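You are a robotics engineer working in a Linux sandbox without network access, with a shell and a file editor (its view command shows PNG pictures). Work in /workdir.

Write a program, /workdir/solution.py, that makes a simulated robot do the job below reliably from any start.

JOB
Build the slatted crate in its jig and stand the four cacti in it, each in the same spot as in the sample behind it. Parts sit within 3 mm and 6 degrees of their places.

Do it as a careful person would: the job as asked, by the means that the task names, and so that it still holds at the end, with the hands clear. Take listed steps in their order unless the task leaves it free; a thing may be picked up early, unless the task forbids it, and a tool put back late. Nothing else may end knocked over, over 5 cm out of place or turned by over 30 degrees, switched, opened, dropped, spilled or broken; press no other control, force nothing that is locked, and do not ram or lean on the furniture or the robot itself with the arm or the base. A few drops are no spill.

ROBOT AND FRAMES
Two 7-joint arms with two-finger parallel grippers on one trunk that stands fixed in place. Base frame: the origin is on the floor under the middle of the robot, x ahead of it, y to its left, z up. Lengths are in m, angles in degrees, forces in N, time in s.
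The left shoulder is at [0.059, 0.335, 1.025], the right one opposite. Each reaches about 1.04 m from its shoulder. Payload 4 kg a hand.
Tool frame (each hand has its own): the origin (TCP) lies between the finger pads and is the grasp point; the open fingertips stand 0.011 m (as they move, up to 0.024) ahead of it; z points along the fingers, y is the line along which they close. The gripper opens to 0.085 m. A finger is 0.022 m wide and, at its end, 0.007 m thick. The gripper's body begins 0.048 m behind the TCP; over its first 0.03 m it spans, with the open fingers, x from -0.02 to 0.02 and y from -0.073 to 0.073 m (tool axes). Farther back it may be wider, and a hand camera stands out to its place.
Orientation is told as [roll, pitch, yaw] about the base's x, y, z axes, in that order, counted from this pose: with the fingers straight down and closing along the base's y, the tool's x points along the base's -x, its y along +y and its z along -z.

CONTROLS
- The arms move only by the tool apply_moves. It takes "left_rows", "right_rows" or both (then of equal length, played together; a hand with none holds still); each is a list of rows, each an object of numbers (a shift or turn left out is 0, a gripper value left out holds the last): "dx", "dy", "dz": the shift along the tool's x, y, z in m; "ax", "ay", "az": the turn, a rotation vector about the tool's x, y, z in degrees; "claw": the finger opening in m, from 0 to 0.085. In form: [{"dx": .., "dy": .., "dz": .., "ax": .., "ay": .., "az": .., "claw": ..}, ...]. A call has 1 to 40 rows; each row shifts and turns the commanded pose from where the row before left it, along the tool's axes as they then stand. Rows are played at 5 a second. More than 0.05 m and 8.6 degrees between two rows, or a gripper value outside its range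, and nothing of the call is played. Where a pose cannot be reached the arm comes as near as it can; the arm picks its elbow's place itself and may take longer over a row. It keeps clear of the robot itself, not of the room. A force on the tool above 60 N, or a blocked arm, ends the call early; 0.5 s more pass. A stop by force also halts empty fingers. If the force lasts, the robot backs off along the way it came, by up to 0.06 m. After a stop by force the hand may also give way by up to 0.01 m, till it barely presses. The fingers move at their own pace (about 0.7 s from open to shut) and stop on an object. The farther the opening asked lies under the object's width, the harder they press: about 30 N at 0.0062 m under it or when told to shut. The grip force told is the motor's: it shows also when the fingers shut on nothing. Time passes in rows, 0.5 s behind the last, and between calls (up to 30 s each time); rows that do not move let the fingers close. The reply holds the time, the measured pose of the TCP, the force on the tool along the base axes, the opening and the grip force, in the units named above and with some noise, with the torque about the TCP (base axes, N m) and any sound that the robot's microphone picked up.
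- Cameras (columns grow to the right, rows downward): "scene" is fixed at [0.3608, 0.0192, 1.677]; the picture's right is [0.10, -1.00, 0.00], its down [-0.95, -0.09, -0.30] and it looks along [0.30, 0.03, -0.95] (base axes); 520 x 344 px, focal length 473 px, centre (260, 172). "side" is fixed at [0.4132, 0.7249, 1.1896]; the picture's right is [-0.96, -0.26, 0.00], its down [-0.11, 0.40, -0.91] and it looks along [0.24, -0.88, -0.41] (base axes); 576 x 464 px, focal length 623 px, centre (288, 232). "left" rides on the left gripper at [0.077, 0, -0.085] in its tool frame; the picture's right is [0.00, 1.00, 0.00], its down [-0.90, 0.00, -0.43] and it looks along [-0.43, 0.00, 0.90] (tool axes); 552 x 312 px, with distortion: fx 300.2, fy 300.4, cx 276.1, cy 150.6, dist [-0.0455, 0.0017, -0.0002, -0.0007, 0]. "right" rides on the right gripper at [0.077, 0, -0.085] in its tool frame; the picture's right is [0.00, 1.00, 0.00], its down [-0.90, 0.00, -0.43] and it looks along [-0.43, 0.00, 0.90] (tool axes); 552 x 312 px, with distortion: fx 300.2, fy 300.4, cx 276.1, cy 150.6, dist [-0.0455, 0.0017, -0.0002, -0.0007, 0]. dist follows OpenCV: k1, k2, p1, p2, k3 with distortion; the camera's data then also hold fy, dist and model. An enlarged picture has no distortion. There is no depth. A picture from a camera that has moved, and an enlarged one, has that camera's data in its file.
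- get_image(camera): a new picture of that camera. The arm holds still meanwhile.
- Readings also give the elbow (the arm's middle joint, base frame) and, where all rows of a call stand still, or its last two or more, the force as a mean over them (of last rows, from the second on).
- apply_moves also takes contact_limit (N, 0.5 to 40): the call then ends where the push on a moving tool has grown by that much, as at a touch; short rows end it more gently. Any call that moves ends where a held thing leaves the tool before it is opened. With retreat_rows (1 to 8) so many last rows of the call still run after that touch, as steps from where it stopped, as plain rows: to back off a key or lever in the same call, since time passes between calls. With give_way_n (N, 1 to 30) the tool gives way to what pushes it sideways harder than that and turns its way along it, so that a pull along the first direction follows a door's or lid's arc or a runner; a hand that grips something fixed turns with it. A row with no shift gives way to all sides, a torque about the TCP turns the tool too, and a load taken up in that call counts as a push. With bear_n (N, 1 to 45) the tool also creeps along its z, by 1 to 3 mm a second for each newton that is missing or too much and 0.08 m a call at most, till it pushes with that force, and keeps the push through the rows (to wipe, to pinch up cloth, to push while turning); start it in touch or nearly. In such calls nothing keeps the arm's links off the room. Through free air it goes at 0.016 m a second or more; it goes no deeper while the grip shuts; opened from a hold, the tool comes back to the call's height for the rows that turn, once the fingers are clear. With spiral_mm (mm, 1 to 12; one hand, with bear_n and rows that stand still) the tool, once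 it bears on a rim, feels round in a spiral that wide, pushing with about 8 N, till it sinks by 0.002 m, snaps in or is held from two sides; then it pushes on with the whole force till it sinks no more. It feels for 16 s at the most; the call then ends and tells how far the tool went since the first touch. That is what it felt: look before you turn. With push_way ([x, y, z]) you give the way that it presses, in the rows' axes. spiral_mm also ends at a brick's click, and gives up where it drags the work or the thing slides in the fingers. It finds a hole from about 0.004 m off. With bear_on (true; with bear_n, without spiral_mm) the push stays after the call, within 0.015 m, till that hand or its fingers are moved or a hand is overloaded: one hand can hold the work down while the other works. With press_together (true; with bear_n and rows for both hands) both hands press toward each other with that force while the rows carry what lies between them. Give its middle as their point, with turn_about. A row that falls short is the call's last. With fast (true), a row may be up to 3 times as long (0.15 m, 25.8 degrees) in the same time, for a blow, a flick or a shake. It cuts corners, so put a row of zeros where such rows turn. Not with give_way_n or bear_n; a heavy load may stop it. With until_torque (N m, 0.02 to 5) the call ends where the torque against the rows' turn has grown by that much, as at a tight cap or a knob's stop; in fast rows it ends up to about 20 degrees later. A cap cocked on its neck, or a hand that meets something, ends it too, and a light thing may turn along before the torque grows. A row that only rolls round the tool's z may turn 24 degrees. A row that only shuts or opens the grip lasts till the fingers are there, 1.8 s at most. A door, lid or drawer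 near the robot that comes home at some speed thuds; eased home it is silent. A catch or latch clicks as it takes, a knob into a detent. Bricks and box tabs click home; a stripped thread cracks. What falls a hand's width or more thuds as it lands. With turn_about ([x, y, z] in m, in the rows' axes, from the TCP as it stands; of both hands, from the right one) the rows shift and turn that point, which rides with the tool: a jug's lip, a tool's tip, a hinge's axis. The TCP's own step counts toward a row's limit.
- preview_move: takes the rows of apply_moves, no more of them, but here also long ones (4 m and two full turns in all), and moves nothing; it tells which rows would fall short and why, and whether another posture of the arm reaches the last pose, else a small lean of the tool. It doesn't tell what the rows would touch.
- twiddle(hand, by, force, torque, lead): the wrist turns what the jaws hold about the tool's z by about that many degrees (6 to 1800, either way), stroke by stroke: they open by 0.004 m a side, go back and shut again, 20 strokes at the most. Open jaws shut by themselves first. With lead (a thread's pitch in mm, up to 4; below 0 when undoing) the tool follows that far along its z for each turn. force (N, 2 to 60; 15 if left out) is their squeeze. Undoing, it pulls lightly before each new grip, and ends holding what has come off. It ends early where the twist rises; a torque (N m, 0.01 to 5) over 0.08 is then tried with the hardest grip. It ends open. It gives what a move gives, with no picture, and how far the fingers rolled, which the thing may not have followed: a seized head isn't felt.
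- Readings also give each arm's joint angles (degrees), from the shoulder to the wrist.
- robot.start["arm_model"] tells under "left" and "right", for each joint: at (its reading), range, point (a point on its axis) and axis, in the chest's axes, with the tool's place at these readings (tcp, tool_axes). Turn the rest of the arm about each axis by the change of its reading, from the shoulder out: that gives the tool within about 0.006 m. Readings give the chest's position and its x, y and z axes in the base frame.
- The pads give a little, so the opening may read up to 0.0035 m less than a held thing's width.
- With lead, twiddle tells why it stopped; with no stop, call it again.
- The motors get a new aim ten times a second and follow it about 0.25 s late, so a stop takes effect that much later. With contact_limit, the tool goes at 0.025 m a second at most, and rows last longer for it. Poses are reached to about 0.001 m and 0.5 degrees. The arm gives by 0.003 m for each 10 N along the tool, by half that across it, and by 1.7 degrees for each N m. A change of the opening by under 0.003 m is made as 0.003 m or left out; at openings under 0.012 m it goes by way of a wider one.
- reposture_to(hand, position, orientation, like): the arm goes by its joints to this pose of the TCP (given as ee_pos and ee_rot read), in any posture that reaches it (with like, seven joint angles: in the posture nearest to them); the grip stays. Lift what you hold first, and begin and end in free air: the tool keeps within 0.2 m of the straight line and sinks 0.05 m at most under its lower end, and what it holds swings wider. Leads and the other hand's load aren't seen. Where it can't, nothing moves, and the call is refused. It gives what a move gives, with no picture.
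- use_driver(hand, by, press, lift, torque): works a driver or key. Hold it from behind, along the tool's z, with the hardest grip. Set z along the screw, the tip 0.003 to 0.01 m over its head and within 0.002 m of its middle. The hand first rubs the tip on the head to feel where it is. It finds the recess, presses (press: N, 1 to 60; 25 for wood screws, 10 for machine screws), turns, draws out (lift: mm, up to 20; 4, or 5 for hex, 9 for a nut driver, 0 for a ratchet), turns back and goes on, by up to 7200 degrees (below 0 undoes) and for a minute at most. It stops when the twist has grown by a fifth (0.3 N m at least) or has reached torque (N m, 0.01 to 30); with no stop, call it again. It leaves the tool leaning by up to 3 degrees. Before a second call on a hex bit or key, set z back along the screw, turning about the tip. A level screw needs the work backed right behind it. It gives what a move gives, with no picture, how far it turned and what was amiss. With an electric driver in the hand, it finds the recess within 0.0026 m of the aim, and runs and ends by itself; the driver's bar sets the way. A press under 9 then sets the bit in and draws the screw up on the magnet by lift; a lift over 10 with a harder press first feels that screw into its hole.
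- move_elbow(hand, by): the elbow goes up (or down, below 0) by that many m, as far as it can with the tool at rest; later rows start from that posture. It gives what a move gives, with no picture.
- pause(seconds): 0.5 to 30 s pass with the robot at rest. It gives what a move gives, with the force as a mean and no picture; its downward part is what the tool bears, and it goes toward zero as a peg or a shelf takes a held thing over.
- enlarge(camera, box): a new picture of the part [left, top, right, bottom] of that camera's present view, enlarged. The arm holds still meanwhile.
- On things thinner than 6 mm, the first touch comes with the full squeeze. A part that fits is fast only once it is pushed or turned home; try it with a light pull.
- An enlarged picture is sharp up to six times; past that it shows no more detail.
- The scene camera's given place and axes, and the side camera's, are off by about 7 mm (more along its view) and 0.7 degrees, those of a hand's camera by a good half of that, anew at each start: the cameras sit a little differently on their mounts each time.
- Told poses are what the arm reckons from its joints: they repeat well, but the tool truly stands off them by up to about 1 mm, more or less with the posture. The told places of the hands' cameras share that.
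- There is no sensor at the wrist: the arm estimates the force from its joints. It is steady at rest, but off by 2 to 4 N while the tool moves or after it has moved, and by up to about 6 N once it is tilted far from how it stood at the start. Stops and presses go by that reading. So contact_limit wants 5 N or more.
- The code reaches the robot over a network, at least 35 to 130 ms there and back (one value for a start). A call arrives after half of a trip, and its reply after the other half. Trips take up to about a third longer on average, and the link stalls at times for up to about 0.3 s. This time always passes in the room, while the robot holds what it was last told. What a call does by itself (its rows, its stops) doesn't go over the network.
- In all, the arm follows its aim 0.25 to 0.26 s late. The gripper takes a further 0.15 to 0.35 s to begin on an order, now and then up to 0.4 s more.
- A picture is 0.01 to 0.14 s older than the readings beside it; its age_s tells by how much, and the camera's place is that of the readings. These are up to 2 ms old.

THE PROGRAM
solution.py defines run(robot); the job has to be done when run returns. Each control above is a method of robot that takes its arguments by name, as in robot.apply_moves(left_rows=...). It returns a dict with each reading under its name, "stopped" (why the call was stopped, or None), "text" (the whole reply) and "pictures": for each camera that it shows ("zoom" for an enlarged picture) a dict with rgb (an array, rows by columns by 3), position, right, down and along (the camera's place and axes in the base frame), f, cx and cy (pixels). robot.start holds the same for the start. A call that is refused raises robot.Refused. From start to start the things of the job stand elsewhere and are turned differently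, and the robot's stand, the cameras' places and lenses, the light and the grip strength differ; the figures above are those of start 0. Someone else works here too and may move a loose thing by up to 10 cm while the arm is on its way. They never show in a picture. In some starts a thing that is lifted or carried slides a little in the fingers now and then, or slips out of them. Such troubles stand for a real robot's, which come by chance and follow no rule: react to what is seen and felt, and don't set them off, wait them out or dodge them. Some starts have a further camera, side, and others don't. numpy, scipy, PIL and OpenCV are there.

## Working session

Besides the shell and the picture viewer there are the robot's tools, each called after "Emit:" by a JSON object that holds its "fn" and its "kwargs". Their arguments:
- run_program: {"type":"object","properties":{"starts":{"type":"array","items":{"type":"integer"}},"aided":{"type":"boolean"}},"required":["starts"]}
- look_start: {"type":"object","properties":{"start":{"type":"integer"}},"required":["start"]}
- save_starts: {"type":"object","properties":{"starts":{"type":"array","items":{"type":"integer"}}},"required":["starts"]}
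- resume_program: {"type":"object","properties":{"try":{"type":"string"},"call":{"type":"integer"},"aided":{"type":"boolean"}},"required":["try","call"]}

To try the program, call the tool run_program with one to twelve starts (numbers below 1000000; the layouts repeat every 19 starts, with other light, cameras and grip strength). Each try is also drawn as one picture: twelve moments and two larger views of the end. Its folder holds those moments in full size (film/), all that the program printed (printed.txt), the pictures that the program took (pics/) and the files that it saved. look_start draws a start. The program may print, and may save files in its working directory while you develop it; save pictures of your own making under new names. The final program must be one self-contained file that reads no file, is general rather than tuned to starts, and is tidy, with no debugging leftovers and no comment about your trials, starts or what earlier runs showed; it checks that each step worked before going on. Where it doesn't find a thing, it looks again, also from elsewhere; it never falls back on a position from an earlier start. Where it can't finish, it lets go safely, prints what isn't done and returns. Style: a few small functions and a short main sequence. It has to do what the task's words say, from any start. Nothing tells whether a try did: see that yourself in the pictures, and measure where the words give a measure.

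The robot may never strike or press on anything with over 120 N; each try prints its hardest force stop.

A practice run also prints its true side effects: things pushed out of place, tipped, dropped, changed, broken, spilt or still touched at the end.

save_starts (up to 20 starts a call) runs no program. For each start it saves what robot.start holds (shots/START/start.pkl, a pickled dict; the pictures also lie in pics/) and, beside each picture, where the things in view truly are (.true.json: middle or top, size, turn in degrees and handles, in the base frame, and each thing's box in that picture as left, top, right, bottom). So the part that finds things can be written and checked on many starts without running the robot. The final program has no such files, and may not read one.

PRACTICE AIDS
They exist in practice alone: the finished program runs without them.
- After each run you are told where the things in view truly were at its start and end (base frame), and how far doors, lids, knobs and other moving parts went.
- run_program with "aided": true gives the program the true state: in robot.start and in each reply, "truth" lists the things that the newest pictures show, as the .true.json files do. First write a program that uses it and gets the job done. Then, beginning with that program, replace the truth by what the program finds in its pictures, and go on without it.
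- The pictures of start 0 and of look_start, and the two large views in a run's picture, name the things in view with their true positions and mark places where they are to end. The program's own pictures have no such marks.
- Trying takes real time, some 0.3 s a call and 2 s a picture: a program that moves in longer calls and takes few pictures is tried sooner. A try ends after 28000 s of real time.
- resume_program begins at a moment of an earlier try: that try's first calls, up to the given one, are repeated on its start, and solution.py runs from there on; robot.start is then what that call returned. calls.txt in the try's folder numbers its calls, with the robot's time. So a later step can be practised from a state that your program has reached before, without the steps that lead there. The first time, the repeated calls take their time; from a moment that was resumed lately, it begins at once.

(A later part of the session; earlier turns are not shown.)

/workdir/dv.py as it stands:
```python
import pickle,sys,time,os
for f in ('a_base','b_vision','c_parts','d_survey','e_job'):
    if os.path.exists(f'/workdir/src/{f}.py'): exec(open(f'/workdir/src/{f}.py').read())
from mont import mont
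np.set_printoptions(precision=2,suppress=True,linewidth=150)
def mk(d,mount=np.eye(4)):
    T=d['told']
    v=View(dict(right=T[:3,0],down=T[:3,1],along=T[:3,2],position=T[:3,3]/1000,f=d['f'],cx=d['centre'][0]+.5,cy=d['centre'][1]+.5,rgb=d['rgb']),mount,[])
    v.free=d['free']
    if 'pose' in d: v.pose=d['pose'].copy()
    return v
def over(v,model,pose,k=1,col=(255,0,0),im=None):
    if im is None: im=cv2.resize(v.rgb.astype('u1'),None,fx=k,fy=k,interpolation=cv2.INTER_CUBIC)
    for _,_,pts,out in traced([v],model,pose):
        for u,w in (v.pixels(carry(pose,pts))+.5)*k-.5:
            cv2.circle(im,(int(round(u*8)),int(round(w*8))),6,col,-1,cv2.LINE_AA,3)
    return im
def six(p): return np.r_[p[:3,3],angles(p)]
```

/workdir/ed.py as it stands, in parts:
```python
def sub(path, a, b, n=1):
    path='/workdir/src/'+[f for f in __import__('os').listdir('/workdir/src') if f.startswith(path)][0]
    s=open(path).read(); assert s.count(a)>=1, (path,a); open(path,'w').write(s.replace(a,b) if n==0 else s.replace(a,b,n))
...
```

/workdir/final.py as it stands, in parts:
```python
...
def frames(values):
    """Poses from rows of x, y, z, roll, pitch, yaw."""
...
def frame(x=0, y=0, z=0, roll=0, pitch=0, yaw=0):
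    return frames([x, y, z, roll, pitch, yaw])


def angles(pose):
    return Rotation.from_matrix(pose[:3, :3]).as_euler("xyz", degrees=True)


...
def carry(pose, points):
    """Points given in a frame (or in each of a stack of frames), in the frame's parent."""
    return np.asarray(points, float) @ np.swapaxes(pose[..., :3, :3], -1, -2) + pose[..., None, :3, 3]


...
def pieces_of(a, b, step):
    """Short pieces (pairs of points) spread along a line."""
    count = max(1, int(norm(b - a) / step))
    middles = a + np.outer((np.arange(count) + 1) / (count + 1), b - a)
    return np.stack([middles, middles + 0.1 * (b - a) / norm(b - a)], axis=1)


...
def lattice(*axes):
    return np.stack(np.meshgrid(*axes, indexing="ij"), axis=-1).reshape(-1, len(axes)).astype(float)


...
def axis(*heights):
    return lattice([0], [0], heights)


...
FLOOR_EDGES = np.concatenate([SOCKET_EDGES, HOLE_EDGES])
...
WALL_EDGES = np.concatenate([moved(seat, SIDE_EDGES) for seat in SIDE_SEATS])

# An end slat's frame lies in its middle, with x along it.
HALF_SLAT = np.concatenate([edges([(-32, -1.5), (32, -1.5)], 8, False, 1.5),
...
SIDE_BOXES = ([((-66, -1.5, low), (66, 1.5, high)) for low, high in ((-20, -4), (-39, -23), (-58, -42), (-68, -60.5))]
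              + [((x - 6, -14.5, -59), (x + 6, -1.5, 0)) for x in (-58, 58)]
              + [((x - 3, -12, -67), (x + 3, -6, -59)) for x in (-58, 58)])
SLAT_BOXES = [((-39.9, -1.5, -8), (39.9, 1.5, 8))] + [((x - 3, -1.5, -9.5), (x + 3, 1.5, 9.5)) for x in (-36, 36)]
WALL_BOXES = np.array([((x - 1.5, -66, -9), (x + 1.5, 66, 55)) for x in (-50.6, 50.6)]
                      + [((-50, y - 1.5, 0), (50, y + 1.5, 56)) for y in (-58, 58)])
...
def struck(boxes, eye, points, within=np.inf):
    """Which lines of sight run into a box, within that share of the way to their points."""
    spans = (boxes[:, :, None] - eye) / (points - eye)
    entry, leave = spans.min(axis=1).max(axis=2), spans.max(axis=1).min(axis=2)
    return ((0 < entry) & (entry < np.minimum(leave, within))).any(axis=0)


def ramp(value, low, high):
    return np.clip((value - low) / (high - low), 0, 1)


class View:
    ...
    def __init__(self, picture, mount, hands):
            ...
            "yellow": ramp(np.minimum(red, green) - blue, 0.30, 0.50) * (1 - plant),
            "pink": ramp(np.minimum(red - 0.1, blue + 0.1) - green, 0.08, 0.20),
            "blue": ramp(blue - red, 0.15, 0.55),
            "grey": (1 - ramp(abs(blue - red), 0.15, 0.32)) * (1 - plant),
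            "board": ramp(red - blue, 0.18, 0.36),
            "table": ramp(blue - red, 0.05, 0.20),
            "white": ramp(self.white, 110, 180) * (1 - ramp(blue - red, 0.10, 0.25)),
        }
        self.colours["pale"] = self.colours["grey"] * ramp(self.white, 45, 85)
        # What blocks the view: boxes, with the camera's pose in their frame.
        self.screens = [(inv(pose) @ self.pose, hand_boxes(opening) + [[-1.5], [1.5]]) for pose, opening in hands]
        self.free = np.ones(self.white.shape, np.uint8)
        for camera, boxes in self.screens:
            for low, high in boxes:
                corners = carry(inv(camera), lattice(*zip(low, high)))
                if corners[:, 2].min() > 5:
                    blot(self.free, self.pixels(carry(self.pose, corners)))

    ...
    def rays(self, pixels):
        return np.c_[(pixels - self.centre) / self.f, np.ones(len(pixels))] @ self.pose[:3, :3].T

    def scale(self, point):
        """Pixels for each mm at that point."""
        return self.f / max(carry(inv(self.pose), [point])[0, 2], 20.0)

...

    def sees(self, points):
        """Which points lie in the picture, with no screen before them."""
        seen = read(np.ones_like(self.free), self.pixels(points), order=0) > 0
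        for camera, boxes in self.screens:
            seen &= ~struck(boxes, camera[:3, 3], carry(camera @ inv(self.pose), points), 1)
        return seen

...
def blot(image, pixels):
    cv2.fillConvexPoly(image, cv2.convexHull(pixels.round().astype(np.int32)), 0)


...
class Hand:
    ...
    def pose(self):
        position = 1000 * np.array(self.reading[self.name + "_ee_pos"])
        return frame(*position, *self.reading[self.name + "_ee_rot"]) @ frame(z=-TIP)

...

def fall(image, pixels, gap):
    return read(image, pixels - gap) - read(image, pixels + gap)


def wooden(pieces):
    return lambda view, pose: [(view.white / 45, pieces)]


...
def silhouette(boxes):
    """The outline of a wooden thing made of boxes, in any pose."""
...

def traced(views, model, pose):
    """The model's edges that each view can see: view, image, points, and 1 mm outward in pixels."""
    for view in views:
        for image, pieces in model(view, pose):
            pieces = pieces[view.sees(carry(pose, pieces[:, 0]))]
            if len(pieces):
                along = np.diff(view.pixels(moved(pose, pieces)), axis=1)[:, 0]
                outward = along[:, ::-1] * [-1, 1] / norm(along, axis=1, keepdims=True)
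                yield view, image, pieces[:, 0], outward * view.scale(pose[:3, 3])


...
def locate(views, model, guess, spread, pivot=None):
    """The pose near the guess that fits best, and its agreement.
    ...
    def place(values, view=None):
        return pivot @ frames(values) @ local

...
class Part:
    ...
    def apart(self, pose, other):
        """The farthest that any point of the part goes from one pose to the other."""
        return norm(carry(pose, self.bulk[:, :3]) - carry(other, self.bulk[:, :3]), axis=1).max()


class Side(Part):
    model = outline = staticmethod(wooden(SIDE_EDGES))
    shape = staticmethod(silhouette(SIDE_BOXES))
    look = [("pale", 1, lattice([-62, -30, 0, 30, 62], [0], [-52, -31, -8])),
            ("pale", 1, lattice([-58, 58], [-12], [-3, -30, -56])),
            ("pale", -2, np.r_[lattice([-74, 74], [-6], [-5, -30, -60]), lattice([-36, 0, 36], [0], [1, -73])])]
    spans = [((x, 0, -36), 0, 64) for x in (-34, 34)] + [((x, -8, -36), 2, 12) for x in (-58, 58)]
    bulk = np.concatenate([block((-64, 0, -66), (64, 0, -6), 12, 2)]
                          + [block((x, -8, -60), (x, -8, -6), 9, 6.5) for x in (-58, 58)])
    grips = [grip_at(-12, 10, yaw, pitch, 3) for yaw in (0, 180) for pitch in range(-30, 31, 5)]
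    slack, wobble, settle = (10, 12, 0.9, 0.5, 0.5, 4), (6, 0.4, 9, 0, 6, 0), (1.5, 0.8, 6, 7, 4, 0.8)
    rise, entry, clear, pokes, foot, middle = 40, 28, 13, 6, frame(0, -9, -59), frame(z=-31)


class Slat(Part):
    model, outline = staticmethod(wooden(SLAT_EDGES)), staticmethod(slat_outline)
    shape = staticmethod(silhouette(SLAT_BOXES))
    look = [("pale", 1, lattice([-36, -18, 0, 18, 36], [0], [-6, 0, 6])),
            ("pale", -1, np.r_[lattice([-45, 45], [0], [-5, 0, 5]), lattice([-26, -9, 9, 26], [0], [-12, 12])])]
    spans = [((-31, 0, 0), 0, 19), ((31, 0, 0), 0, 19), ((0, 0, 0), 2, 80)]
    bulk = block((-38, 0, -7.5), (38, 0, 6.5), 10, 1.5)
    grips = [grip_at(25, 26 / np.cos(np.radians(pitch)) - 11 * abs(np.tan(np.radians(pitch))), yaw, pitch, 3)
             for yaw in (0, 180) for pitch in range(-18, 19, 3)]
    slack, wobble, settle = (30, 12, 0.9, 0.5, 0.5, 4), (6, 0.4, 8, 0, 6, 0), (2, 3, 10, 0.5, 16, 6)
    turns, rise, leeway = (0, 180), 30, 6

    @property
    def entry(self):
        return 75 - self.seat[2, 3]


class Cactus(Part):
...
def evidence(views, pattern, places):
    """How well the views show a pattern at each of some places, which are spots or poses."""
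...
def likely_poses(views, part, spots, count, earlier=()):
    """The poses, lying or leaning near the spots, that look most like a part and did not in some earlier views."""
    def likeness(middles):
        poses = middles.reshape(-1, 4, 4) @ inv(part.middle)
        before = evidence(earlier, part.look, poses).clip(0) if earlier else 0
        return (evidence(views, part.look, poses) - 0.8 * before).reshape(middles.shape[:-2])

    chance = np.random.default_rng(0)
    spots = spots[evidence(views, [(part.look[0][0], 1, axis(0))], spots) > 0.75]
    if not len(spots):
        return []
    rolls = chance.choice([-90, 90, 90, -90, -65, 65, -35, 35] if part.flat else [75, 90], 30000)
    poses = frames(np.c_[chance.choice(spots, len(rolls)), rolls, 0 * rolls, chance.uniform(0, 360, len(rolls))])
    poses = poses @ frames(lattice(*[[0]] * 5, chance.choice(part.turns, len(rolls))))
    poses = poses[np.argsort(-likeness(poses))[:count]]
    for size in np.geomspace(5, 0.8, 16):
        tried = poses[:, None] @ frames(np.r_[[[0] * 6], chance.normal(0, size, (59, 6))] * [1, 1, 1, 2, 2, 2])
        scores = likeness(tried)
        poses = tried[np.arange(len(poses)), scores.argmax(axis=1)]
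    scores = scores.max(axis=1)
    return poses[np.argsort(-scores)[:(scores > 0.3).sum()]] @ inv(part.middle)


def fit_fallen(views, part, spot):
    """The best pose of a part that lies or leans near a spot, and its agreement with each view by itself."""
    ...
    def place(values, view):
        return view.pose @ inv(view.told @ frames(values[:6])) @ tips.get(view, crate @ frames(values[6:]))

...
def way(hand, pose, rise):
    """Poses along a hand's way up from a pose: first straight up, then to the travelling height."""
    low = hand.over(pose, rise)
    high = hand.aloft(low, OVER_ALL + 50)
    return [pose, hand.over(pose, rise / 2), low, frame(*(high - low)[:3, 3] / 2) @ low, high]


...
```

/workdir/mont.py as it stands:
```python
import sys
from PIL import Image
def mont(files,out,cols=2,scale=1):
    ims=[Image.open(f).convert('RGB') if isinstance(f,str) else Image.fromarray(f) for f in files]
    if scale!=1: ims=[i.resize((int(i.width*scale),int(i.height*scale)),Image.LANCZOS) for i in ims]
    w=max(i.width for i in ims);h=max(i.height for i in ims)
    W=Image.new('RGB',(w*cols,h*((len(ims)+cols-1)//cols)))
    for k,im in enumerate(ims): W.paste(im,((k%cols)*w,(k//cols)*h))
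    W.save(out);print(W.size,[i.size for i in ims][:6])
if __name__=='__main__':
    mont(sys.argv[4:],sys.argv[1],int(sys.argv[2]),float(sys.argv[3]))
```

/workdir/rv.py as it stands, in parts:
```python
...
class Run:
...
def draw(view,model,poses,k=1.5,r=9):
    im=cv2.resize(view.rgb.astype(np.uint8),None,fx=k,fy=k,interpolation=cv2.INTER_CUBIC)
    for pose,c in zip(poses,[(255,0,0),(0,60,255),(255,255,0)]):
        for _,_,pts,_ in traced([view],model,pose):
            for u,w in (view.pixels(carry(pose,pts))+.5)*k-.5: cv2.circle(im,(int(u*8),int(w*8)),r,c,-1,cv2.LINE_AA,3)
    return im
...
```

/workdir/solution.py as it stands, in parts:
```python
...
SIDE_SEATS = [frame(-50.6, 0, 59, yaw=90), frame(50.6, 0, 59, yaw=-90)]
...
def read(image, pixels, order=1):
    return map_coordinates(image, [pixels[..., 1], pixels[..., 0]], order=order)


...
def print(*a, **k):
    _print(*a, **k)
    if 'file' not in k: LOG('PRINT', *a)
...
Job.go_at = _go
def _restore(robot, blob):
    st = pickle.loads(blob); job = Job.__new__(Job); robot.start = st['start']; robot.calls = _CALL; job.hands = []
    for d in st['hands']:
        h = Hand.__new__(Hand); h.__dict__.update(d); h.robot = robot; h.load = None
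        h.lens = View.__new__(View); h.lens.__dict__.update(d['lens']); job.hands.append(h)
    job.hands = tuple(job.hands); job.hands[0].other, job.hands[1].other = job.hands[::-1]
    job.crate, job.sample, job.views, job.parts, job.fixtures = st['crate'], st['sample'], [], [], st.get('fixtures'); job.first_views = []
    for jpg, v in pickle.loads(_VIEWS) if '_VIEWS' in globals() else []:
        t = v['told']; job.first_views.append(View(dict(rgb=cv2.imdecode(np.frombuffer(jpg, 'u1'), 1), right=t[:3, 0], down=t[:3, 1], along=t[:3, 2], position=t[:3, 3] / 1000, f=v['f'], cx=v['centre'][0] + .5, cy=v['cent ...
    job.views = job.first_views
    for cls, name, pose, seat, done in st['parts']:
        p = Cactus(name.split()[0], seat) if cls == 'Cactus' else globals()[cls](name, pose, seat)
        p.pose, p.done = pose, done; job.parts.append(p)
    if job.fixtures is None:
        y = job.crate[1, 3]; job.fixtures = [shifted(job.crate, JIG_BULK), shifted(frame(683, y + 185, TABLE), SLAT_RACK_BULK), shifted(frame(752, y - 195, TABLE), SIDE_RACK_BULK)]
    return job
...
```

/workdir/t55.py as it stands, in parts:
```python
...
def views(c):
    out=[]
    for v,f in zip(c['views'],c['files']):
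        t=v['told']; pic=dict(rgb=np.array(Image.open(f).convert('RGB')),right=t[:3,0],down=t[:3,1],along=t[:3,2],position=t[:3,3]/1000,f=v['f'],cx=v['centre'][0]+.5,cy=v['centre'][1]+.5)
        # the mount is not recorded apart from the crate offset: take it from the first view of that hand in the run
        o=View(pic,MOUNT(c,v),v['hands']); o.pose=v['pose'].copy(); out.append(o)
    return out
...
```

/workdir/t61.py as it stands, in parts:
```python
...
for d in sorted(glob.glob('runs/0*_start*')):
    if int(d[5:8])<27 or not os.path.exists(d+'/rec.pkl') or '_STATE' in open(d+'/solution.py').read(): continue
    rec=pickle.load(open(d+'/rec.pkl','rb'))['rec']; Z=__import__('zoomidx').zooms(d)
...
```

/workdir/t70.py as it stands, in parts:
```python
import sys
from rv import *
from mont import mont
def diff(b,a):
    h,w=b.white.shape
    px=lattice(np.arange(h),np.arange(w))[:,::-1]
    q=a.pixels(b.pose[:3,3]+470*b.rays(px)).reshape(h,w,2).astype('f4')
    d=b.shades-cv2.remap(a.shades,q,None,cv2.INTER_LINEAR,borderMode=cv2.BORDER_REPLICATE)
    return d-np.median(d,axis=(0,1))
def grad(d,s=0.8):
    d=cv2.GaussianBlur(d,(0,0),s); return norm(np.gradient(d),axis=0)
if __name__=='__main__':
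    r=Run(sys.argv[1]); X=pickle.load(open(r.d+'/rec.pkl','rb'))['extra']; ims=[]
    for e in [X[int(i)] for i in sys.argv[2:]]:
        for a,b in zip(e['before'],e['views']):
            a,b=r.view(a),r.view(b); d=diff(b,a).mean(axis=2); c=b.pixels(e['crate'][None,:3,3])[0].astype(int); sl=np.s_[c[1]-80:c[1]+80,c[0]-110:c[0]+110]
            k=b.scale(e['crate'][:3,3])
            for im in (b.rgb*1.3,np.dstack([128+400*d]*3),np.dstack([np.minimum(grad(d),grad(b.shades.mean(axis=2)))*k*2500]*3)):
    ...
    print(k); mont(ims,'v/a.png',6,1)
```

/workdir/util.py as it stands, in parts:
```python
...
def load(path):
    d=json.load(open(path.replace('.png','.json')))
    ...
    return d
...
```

View /workdir/v/a.png

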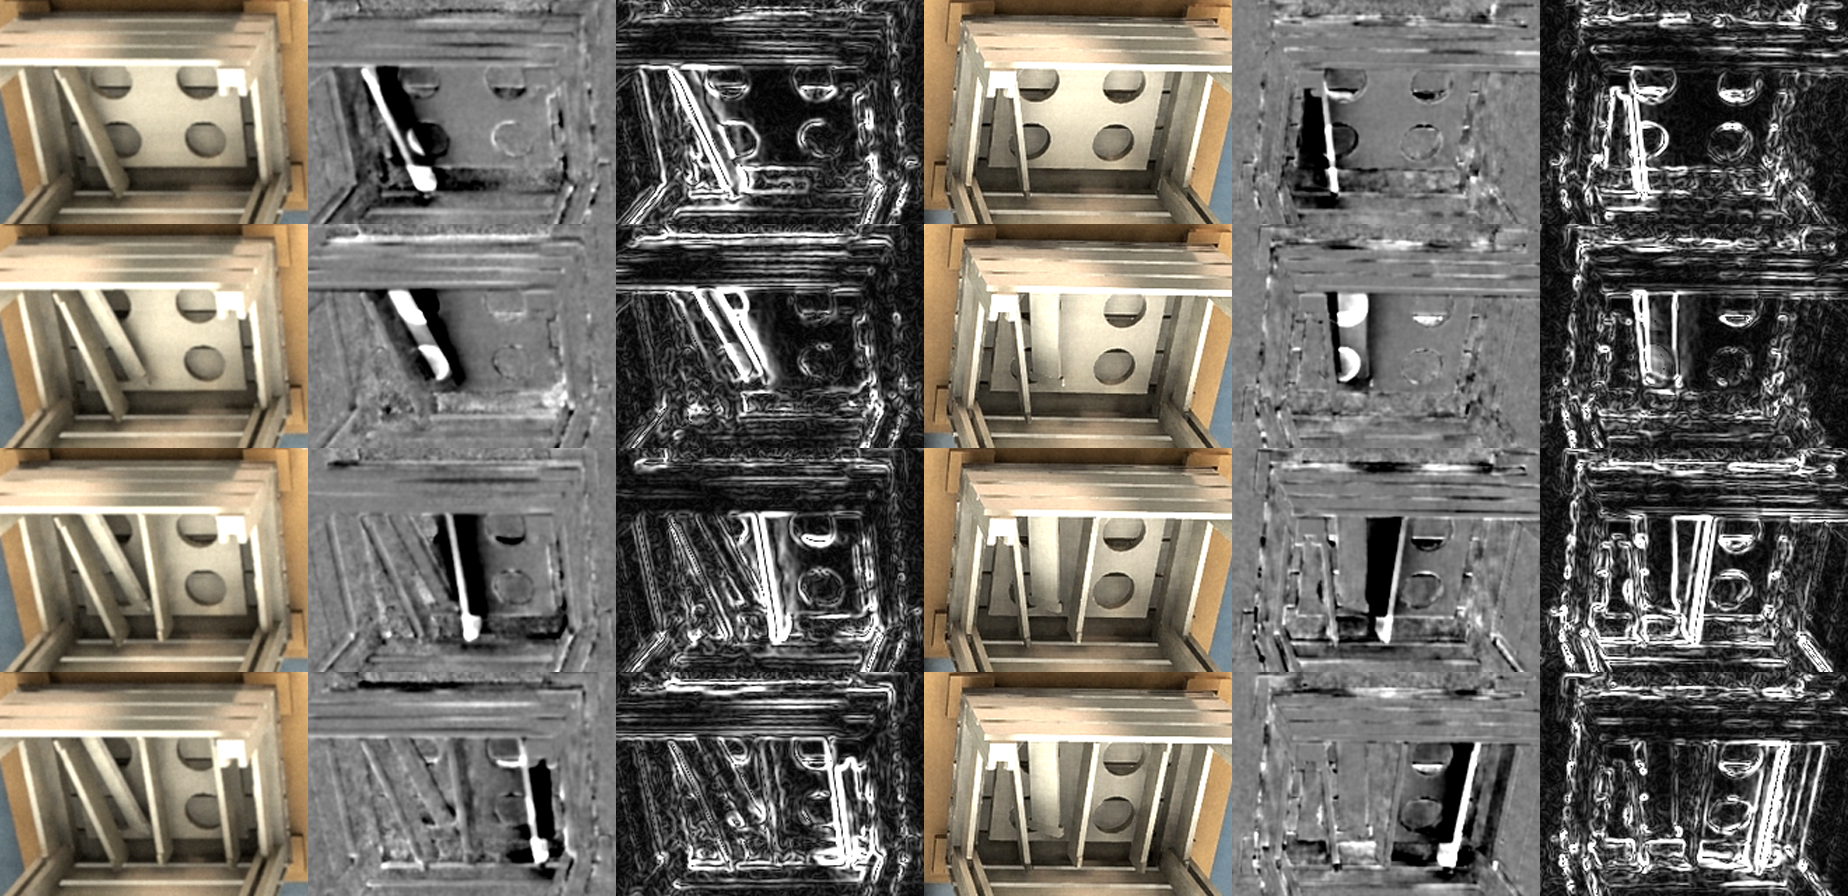

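```bash
cd /workdir && cat ed.py && python3 - <<'E'
from ed import *
sub('a','''SLAT_BOXES = [((-39.9, -1.5, -8), (39.9, 1.5, 8))] + [((x - 3, -1.5, -9.5), (x + 3, 1.5, 9.5)) for x in (-36, 36)]''',
'''SLAT_BOXES = [((-39.9, -1.5, -8), (39.9, 1.5, 8))] + [
    ((x - 3, -1.5, z), (x + 3, 1.5, z + 1.5)) for x in (-36, 36) for z in (-9.5, 8)]''')
sub('a','''    def sees(self, points):''','''    def since(self, earlier):
        """The same view, with colours only where it differs from an earlier one taken from the same place."""
        pixels = lattice(*map(np.arange, self.white.shape))[:, ::-1]
        there = earlier.pixels(self.pose[:3, 3] + 470 * self.rays(pixels)).reshape(*self.white.shape, 2)
        old = cv2.remap(earlier.shades, there.astype(np.float32), None, cv2.INTER_LINEAR, None, cv2.BORDER_REPLICATE)
        new = self.shades - np.median(self.shades - old, axis=(0, 1))
        change = ramp(np.maximum(new - cv2.dilate(old, None), cv2.erode(old, None) - new).mean(axis=2), 0.02, 0.08)
        change = cv2.morphologyEx(change, cv2.MORPH_CLOSE, None, iterations=4)
        view = copy.copy(self)
        view.colours = {name: colour * change for name, colour in self.colours.items()}
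        return view

    def sees(self, points):''')
sub('b','''def fall(image, pixels, gap):
''','''def fall(image, pixels, gap):
    """How much an image falls across some pixels; for one in colour, how much it changes either way."""
    if image.ndim == 3:
        return norm([fall(channel, pixels, gap) for channel in cv2.split(image)], axis=0)
''')
sub('b','''def traced(views''','''def wireframe(boxes):
    """The visible edges of a wooden thing made of boxes, in any pose and before any background."""
    boxes = np.array(boxes, float)
    lines = [line for low, high in boxes for line in itertools.combinations(lattice(*zip(low, high)), 2)]
    pieces = np.concatenate([pieces_of(a, b, 2.5) for a, b in lines if (a != b).sum() == 1 and norm(a - b) > 2])

    def model(view, pose):
        eye = carry(inv(pose), [view.pose[:3, 3]])[0]
        return [(view.shades / 0.3, pieces[~struck(boxes + [[0.1], [-0.1]], eye, pieces[:, 0], 1)])]
    return model


def traced(views''')
E
cat > t71.py <<'E'
import sys
from rv import *
from mont import mont
r=Run(sys.argv[1]); X=pickle.load(open(r.d+'/rec.pkl','rb'))['extra']; ims=[]
for e in [X[int(i)] for i in sys.argv[2:]]:
    for a,b in zip(e['before'],e['views']):
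        a,b=r.view(a),r.view(b); v=b.since(a); c=b.pixels(e['crate'][None,:3,3])[0].astype(int); sl=np.s_[c[1]-80:c[1]+80,c[0]-110:c[0]+110]
        for im in (b.rgb*1.3,np.dstack([255*v.colours['pale']]*3),np.dstack([255*b.colours['pale']]*3)):
            ims.append(np.clip(im[sl],0,255).astype('u1'))
mont(ims,'v/a.png',6,1)
E
python3 t71.py 040:33 0 1 2 3
```

```text
def sub(path, a, b, n=1):
    path='/workdir/src/'+[f for f in __import__('os').listdir('/workdir/src') if f.startswith(path)][0]
    s=open(path).read(); assert s.count(a)>=1, (path,a); open(path,'w').write(s.replace(a,b) if n==0 else s.replace(a,b,n))
def between(path, a, b, new):
    path='/workdir/src/'+[f for f in __import__('os').listdir('/workdir/src') if f.startswith(path)][0]
    s=open(path).read(); i=s.index(a); j=s.index(b,i) if b else len(s); open(path,'w').write(s[:i]+new+s[j:])
(1320, 640) [(220, 160), (220, 160), (220, 160), (220, 160), (220, 160), (220, 160)]
```

View /workdir/v/a.png

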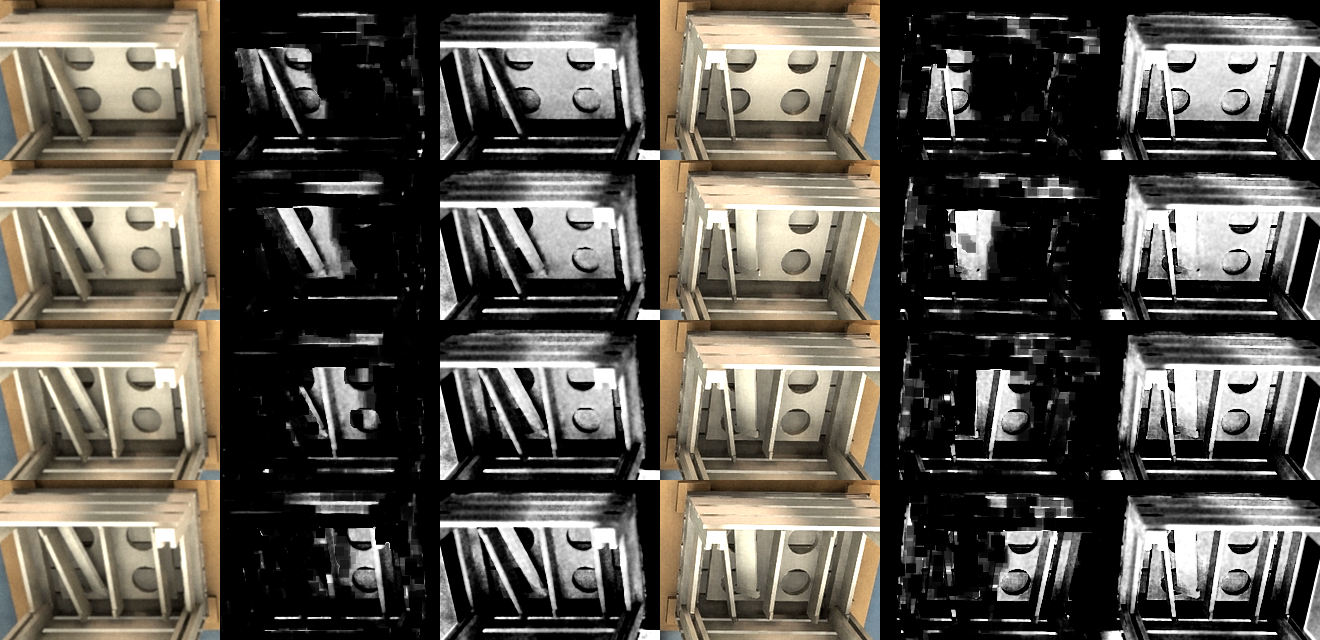

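```bash
cd /workdir && cat > t72.py <<'E'
from rv import *
rows=[]
for d in sorted(glob.glob('runs/02[4-9]_start*')+glob.glob('runs/03[3-9]_start*')):
    if '_STATE' in open(d+'/solution.py').read().split('def _restore')[-1]: continue
    try: r=Run(d[5:].replace('_start',':'))
    except Exception: continue
    J=[R for R in r.rec if R['name']=='side' and len(R['views'])==2 and R['spread'][3]==7 and R['spread'][4]==4]
    if len(J)<2: continue
    R=J[1]; crate=R['pose']@inv(SIDE_SEATS[1]); s=d[5:].ljust(13)
    for v in R['views']:
        v=r.view(v); rb=v.shades[...,0]-v.shades[...,2]
        def at(p):
            p=carry(crate,p); p=p[v.sees(p)]; px=v.pixels(p)
            return (np.percentile(read(rb,px),[10,50,90]), np.median(read(v.white,px))) if len(p) else (np.full(3,np.nan),0)
        fl=at(lattice(np.arange(-3,4,2),np.arange(-36,37,4),[-3])); 
        eye=carry(inv(crate),[v.pose[:3,3]])[0]; x=49 if eye[0]<0 else -49
        wall=at(lattice([x],np.arange(-40,41,5),[9,28,47])); bd=at(lattice(np.arange(-25,26,5),[78*np.sign(eye[1])],[-12]))
        s+=' | floor %.2f w%3.0f wall %.2f..%.2f w%3.0f board %.2f'%(fl[0][1],fl[1],wall[0][0],wall[0][2],wall[1],bd[0][1])
    print(s)
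E
python3 t72.py 2>&1 | tail -40
```

```text
024_start0    | floor 0.09 w218 wall -0.26..0.57 w 67 board 0.50 | floor 0.13 w102 wall -0.21..-0.18 w 77 board 0.16
024_start1    | floor 0.04 w223 wall -0.31..0.49 w 96 board 0.48 | floor 0.07 w136 wall nan..nan w  0 board 0.11
024_start16   | floor 0.01 w228 wall -0.36..0.47 w 79 board nan | floor 0.04 w129 wall nan..nan w  0 board 0.05
024_start7    | floor 0.03 w207 wall -0.34..0.48 w 69 board 0.45 | floor 0.02 w117 wall nan..nan w  0 board 0.04
027_start10   | floor -0.01 w213 wall -0.43..0.42 w 85 board nan | floor -0.04 w 94 wall -0.43..-0.39 w104 board -0.03
027_start16   | floor 0.01 w219 wall -0.37..0.48 w 75 board nan | floor 0.04 w124 wall -0.22..-0.22 w136 board 0.06
027_start17   | floor -0.00 w254 wall -0.28..0.50 w102 board 0.43 | floor 0.10 w123 wall -0.18..-0.13 w 92 board 0.15
027_start4    | floor 0.10 w217 wall -0.24..0.59 w 96 board 0.56 | floor 0.14 w109 wall -0.24..0.13 w 73 board 0.20
028_start11   | floor 0.17 w138 wall 0.13..0.16 w180 board 0.61 | floor 0.13 w139 wall 0.16..0.20 w 88 board 0.12
028_start12   | floor 0.12 w164 wall 0.11..0.13 w170 board 0.55 | floor 0.13 w126 wall 0.22..0.24 w 65 board 0.15
028_start13   | floor 0.18 w123 wall 0.09..0.13 w181 board 0.57 | floor 0.11 w115 wall 0.17..0.21 w 65 board 0.15
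028_start15   | floor 0.07 w145 wall 0.05..0.07 w157 board 0.49 | floor 0.09 w144 wall 0.14..0.17 w 92 board 0.08
Traceback (most recent call last):
  File "/workdir/t72.py", line 4, in <module>
    if '_STATE' in open(d+'/solution.py').read().split('def _restore')[-1]: continue
                   ~~~~^^^^^^^^^^^^^^^^^^
FileNotFoundError: [Errno 2] No such file or directory: 'runs/029_start15/solution.py'
```

```bash
cd /workdir && cat > t73.py <<'E'
# offline cases for fallen parts: name, views, before views (or None), truth entry
from rv import *
def cases(only=None):
    out=[]
    for run in ['023:3','024:1','024:16','026:7','039:110','040:33']+[l.strip() for l in open('fallen_runs.txt')]:
        r=Run(run); X=pickle.load(open(r.d+'/rec.pkl','rb'))['extra']; prev=[]
        for i,e in enumerate(X):
            key=e['name'].split()[0] if 'cactus' in e['name'] else e['name']
            T=[x for x in e['truth'] if key in x['name']]
            new=[x for x in T if all(norm(np.subtract(x['centre'],y['centre']))>0.004 for y in prev)]
            prev=prev+e['truth'] if run[:3] in('023','040') else []
            if 'place' in e: near=e['place']
            elif 'spot' in e: near=e['spot']
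            else: near=e['crate'][:3,3]
            if not (new or T): continue
            t=min(new or T,key=lambda x:norm(1000*np.array(x['centre'][:2])-near[:2]))
            if run=='039:110' and i>0: continue
            if run=='040:33' and i==0: t=dict(centre=[.685,-.023,.753],tilt=0,yaw=-77)
            tag='%s/%d'%(run,i)
            if only and not any(tag.startswith(o) for o in only): continue
            out.append((tag,e['name'],r,e.get('zoom',e['views']),e.get('before'),t))
    return out
def make(name):
    return Side('side',None,frame()) if name=='side' else Slat('end slat',None,frame()) if 'slat' in name else Cactus(name.split()[0],frame())
def centre(part,pose):
    return carry(pose,[(0,-6.5,-34)] if isinstance(part,Side) else [(0,0,0)] if part.flat else [(0,0,(part.bulk[:,2]+part.bulk[:,3]).max()/2)])[0]
if __name__=='__main__':
    ims=[]
    for tag,name,r,vs,bs,t in cases(sys.argv[1:]):
        part=make(name); views=[r.view(v) for v in vs]; c=1000*np.array(t['centre']); t0=time.time()
        if bs: views=[v.since(r.view(b)) for v,b in zip(views,bs)]
        pose,score=fit_fallen(views,part,c+(7,-6,3))
        if pose is None: print(tag,name,'none'); continue
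        part.pose=pose
        print('%-10s %-6s err %s tilt %3.0f/%3.0f yaw %4.0f/%4.0f score %.2f %.0fs'%(tag,name[:6],np.round(centre(part,pose)-c),part.tilt,t['tilt'],angles(pose)[2],t['yaw'],score,time.time()-t0),flush=True)
        for v in views:
            im=draw(v,part.shape,[pose],1,4); q=v.pixels(c[None])[0].astype(int)+200
            ims.append(cv2.copyMakeBorder(im,200,200,200,200,0)[q[1]-100:q[1]+100,q[0]-120:q[0]+120])
    mont(ims,'v/a.png',8,1)
E
touch fallen_runs.txt; python3 t73.py
```

```text
023:3/0    saguar err [-3. -2.  2.] tilt  92/ 92 yaw -118/-118 score 0.56 9s
023:3/1    cluste err [ 2. -2. -1.] tilt  84/ 84 yaw  -18/  72 score 0.54 9s
023:3/2    column err [ 2. -4.  7.] tilt 118/  0 yaw  159/-137 score 0.30 8s
023:3/3    barrel err [ 2. -1.  5.] tilt  78/ 93 yaw    1/ -19 score 0.66 3s
023:3/4    side   err [ 0. -2. -3.] tilt  40/ 37 yaw  -93/ -90 score 0.79 7s
023:3/5    side   err [-2. -2.  0.] tilt  88/ 90 yaw  -90/ -89 score 0.71 7s
023:3/6    end sl err [ 2. -1. -3.] tilt  90/ 95 yaw   46/-180 score 0.86 2s
023:3/7    end sl err [ 10.  -1. -10.] tilt 109/  0 yaw  178/ -92 score 0.44 2s
023:3/8    end sl err [ 2. -2.  3.] tilt  83/ 90 yaw    2/  95 score 0.91 2s
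023:3/9    end sl err [ 1. -1.  4.] tilt 113/112 yaw   -1/  90 score 0.99 1s
023:3/10   end sl err [ 21. -37.  -1.] tilt  67/ 90 yaw    1/ -65 score 0.43 2s
023:3/11   end sl err [ 2. -5.  5.] tilt  92/ 68 yaw  176/ -90 score 0.49 1s
024:1/0    side   err [ 5. -0. -4.] tilt  67/ 67 yaw  -39/ -39 score 0.93 7s
024:16/0 side none
026:7/0    cluste err [ 3.  2. -3.] tilt  95/ 91 yaw  -69/ 115 score 0.71 8s
039:110/0  side   err [-5.  1.  1.] tilt  12/  0 yaw  -92/ -90 score 0.54 6s
040:33/0   end sl err [-10.   7. -10.] tilt 103/  0 yaw   13/ -77 score 0.26 2s
040:33/1   end sl err [22.  5. -6.] tilt  56/ 53 yaw   20/ -63 score 0.33 2s
040:33/2   end sl err [5. 8. 7.] tilt  90/  0 yaw    3/ -90 score 0.39 2s
040:33/3   end sl err [-11. -10.  -5.] tilt 102/  2 yaw    1/ -90 score 0.36 2s
040:33/4   barrel err [-4.  4.  8.] tilt  90/ 92 yaw  121/ -62 score 0.75 5s
(1920, 1000) [(240, 200), (240, 200), (240, 200), (240, 200), (240, 200), (240, 200)]
```

```bash
cd /workdir && python3 - <<'E'
from ed import *
sub('a','''        self.colours["pale"] = self.colours["grey"] * ramp(self.white, 45, 85)
''','''        self.colours["pale"] = (ramp(blue - red, 0.25, 0.12) * ramp(red - blue, 0.45, 0.28) * (1 - plant)
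                                * ramp(self.white, 35, 65))
        self.colours["edge"] = ramp(norm(np.gradient(green), axis=0), 0.008, 0.035)
''')
sub('c','''    shape = staticmethod(silhouette(SIDE_BOXES))''','''    shape = staticmethod(wireframe(SIDE_BOXES))''')
sub('c','''    shape = staticmethod(silhouette(SLAT_BOXES))''','''    shape = staticmethod(wireframe(SLAT_BOXES))''')
sub('c','''            ("pale", -1, np.r_[lattice([-45, 45], [0], [-5, 0, 5]), lattice([-26, -9, 9, 26], [0], [-12, 12])])]''',
'''            ("pale", -0.5, np.r_[lattice([-45, 45], [0], [-5, 0, 5]), lattice([-26, -9, 9, 26], [0], [-12, 12])]),
            ("edge", 2, np.r_[lattice([-28, -9, 9, 28], [-1.5, 1.5], [-8, 8]), lattice([-40, 40], [0], [-4, 4])]),
            ("edge", -1, lattice([-32, -16, 0, 16, 32], [0], [0]))]''')
sub('d','''[-90, 90, 90, -90, -65, 65, -35, 35] if part.flat else [75, 90]''','''[-90, 90, 0, -65, 65, -35, 35] if part.flat else [15, 45, 75, 90, 90]''')
E
sed -i "s/            if run=='039:110' and i>0: continue/            if run=='024:16': t=max(T,key=lambda x:x['tilt'])\n&/" t73.py; python3 t73.py 023:3/4 023:3/5 023:3/6 023:3/7 023:3/8 023:3/9 023:3/1[01] 023:3/10 023:3/11 024 039 040
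```

```text
023:3/4    side   err [ 5. -2. -6.] tilt  42/ 37 yaw  -92/ -90 score 0.93 12s
023:3/5    side   err [-0. -2. -1.] tilt  90/ 90 yaw  -90/ -89 score 0.96 13s
023:3/6    end sl err [ 2. -3. -4.] tilt  83/ 95 yaw -135/-180 score 0.98 3s
023:3/7    end sl err [ 4. -5. -9.] tilt  72/  0 yaw   -2/ -92 score 0.82 3s
023:3/8    end sl err [-2. -2.  3.] tilt  92/ 90 yaw -178/  95 score 0.95 2s
023:3/9    end sl err [-4. -2.  2.] tilt 106/112 yaw   -1/  90 score 0.98 3s
023:3/10   end sl err [-1. -2.  0.] tilt  94/ 90 yaw -179/ -65 score 0.76 3s
023:3/11   end sl err [ 0. -2. -2.] tilt 106/ 68 yaw  178/ -90 score 0.90 3s
024:1/0    side   err [-2.  1.  1.] tilt  66/ 67 yaw  -38/ -39 score 0.98 12s
024:16/0 side none
039:110/0  side   err [-0.  0. -3.] tilt   5/  0 yaw  -90/ -90 score 0.81 12s
040:33/0   end sl err [ 11.  -5. -10.] tilt 111/  0 yaw  178/ -77 score 0.79 3s
040:33/1   end sl err [ 15.   3. -10.] tilt  80/ 53 yaw -168/ -63 score 0.81 3s
040:33/2   end sl err [6. 7. 8.] tilt  73/  0 yaw    1/ -90 score 0.81 3s
040:33/3   end sl err [ 2. -5.  8.] tilt  83/  2 yaw    4/ -90 score 0.85 3s
040:33/4   barrel err [-4.  4.  8.] tilt  90/ 92 yaw  121/ -62 score 0.75 6s
(1920, 800) [(240, 200), (240, 200), (240, 200), (240, 200), (240, 200), (240, 200)]
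```

View /workdir/v/a.png

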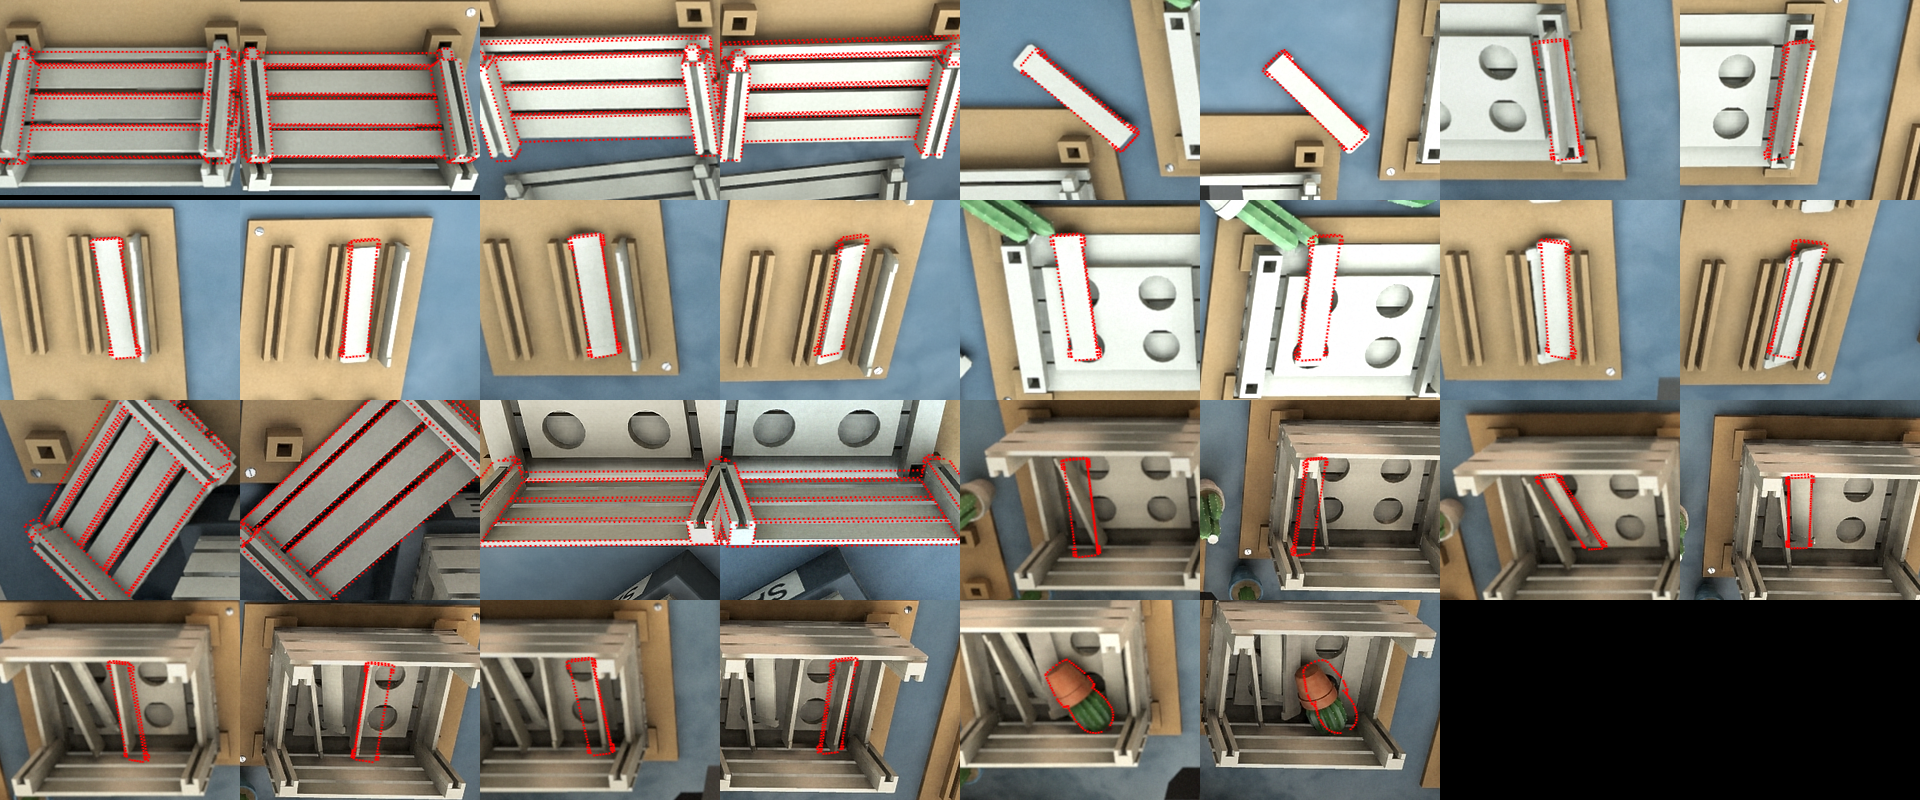

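```bash
cd /workdir && cat > t74.py <<'E'
from t73 import *
from t70 import diff
def corrected(v,crate):
    off=locate([v],wooden(np.r_[FLOOR_EDGES,WALL_EDGES]),crate,(4,4,.1,.1,.1,1.5))[0]@inv(crate); return off
RIM=np.concatenate([pieces_of(np.array(a,float),np.array(b,float),s) for a,b,s in
   [((-33,y,z),(33,y,z),9) for y in(-1.5,1.5) for z in(-8,8)]+[((x,0,-8),(x,0,8),5) for x in(-39.9,39.9)]])
OUT=np.array([[ (0,np.sign(p[0][1]),0),(0,0,np.sign(p[0][2]))] if abs(p[0][0])<39 else [(0,1,0),(0,-1,0)] for p in RIM],float)
FACE=lattice(np.arange(-35,36,7),[0],[-4,0,4])
def score(views,poses,gap,detail=False):
    tot=n=inner=0
    for v in views:
        k=v.scale(poses[0,:3,3]); e=v.pixels(carry(poses,RIM.reshape(-1,3))).reshape(len(poses),-1,2,2)
        al=e[:,:,1]-e[:,:,0]; ac=al[...,::-1]*[-1,1]/norm(al,axis=2,keepdims=True)
        eye=np.einsum('nij,ni->nj',poses[:,:3,:3],v.pose[:3,3]-poses[:,:3,3])
        vis=(np.einsum('pkj,nj->npk',OUT,eye)>0).any(axis=2)*read(v.free,e[:,:,0],0)
        f=np.minimum(abs(fall(v.d,e[:,:,0],ac*gap*k)),abs(fall(v.g,e[:,:,0],ac*gap*k)))
        f=f-0.0
        tot=tot+(vis*np.tanh(f/0.15)).sum(1); n=n+vis.sum(1)
        face=abs(eye[:,1])/norm(eye,axis=1); px=v.pixels(carry(poses,FACE))
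        inner=inner+(read(v.e,px)*read(v.free,px,0)).mean(1)*ramp(face,.2,.4)/2
    return (tot/(n+12),inner) if detail else tot/(n+12)-inner
def search(views,crate,N=40000):
    ch=np.random.default_rng(0)
    spots=carry(crate,lattice(np.arange(-50,51,3),np.arange(-64,65,3),np.arange(-3,70,3)))
    s=evidence(views,[('ch',1,axis(0))],spots); spots=spots[s>0.6]; 
    poses=frames(np.c_[ch.choice(spots,N),ch.choice([-90,90,0,0,-65,65,-35,35],N),np.zeros(N),ch.uniform(0,180,N)])
    sc=np.concatenate([score(views,p,2) for p in np.array_split(poses,40)]); poses=poses[np.argsort(-sc)[:100]]
    for size in np.geomspace(4,0.5,16):
        tried=poses[:,None]@frames(np.r_[[[0]*6],ch.normal(0,size,(39,6))]*[2,.7,.7,5,1,1])
        s=score(views,tried.reshape(-1,4,4),max(size/2,.8)).reshape(tried.shape[:2]); poses=tried[np.arange(len(poses)),s.argmax(1)]
    s=s.max(1); o=np.argsort(-s); return poses[o],s[o],len(spots)
ims=[]
for tag,name,r,vs,bs,t in cases(['040']):
    if 'slat' not in name: continue
    crate=pickle.load(open(r.d+'/rec.pkl','rb'))['extra'][0]['crate']; part=make(name); views=[]; c=1000*np.array(t['centre']); t0=time.time()
    for v,b in zip(vs,bs):
        v,b=r.view(v),r.view(b); d=diff(v,b).mean(axis=2); w=v.since(b); off=corrected(b,crate); w.pose=inv(off)@w.pose
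        w.d=d; w.g=v.shades.mean(axis=2); w.e=v.colours['edge']; w.colours['ch']=w.colours['board']*0+ramp(cv2.dilate(abs(d),None),.05,.12)
        blot(w.free,w.pixels(carry(crate,lattice([-52,-49],[-66,66],[0,55]))))
        views.append(w)
    P,S,n=search(views,crate); shown=[]
    print(tag,'true tilt',t['tilt'],t['yaw'],n,'%.0fs'%(time.time()-t0))
    for p,s in zip(P,S):
        if len(shown)<3 and all(min(part.apart(p@f,q) for f in(frame(),frame(yaw=180),frame(roll=180),frame(pitch=180)))>6 for q in shown):
            shown.append(p); part.pose=p; print('   ',np.round(p[:3,3]-c),'tilt %.0f yaw %.0f  %.2f'%(part.tilt,angles(p)[2],s),np.ravel(score(views,p[None],.8,True)))
    for v in views:
        im=draw(v,part.shape,shown[:1],1,3); q=v.pixels(c[None])[0].astype(int)+200
        ims.append(cv2.resize(cv2.copyMakeBorder(im,200,200,200,200,0)[q[1]-70:q[1]+70,q[0]-70:q[0]+70],None,fx=2,fy=2))
mont(ims,'v/a.png',4,1)
E
python3 t74.py
```

```text
040:33/0 true tilt 0 -77 8853 3s
    [44. 21. -8.] tilt 29 yaw 88  0.48 [0.48 0.  ]
    [38.  4.  2.] tilt 34 yaw 99  0.48 [0.48 0.  ]
    [41.  6. -3.] tilt 28 yaw 93  0.48 [0.48 0.  ]
040:33/1 true tilt 53 -63.0 5832 4s
    [-12.   1.  -6.] tilt 43 yaw 14  0.46 [0.57 0.11]
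    [38.  8. 29.] tilt 30 yaw 95  0.43 [0.43 0.  ]
    [46. 11. 16.] tilt 30 yaw 89  0.43 [0.42 0.  ]
040:33/2 true tilt 0 -90.0 11718 3s
    [41. -5.  6.] tilt 33 yaw 97  0.48 [0.48 0.  ]
    [46. -2. -2.] tilt 30 yaw 91  0.47 [0.46 0.  ]
    [46. -8. -3.] tilt 30 yaw 85  0.47 [0.46 0.  ]
040:33/3 true tilt 2 -90.0 10643 4s
    [ 42. -11.  -7.] tilt 31 yaw 90  0.55 [0.53 0.  ]
    [ 45. -11. -13.] tilt 32 yaw 91  0.54 [0.52 0.  ]
    [ 36. -32.   4.] tilt 30 yaw 89  0.53 [0.52 0.  ]
(1120, 560) [(280, 280), (280, 280), (280, 280), (280, 280), (280, 280), (280, 280)]
```

```bash
cd /workdir && python3 - <<'E'
s=open('t74.py').read()
s=s.replace("d=diff(v,b).mean(axis=2); w=v.since(b)","d=diff(v,b).mean(axis=2); g=v.shades.mean(axis=2); old=(g-d).astype('f4'); d=g-np.clip(g,cv2.erode(old,None),cv2.dilate(old,None)); w=v.since(b)")
open('t74.py','w').write(s)
E
python3 t74.py
```

```text
040:33/0 true tilt 0 -77 4214 4s
    [44. 12. -8.] tilt 31 yaw 85  0.45 [0.45 0.  ]
    [43. 14. -8.] tilt 28 yaw 89  0.45 [0.44 0.  ]
    [39.  6. -7.] tilt 30 yaw 91  0.44 [0.44 0.  ]
040:33/1 true tilt 53 -63.0 2030 3s
    [-13.   1.  -5.] tilt 46 yaw -167  0.43 [0.58 0.14]
    [-5.  2. -8.] tilt 43 yaw -167  0.43 [0.59 0.16]
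    [-11.   0.  -7.] tilt 39 yaw 16  0.40 [0.52 0.12]
040:33/2 true tilt 0 -90.0 3646 3s
    [-7. -5. -7.] tilt 25 yaw 6  0.50 [0.66 0.15]
    [-7. -3. -6.] tilt 33 yaw 1  0.45 [0.62 0.17]
    [-15.  -4.  -2.] tilt 34 yaw 3  0.44 [0.59 0.15]
040:33/3 true tilt 2 -90.0 3929 3s
    [26. -7. 15.] tilt 35 yaw 96  0.41 [0.41 0.  ]
    [ 26. -23.  20.] tilt 32 yaw 91  0.40 [0.4 0. ]
    [ 13. -19.  45.] tilt 29 yaw 91  0.40 [0.4 0. ]
(1120, 560) [(280, 280), (280, 280), (280, 280), (280, 280), (280, 280), (280, 280)]
```

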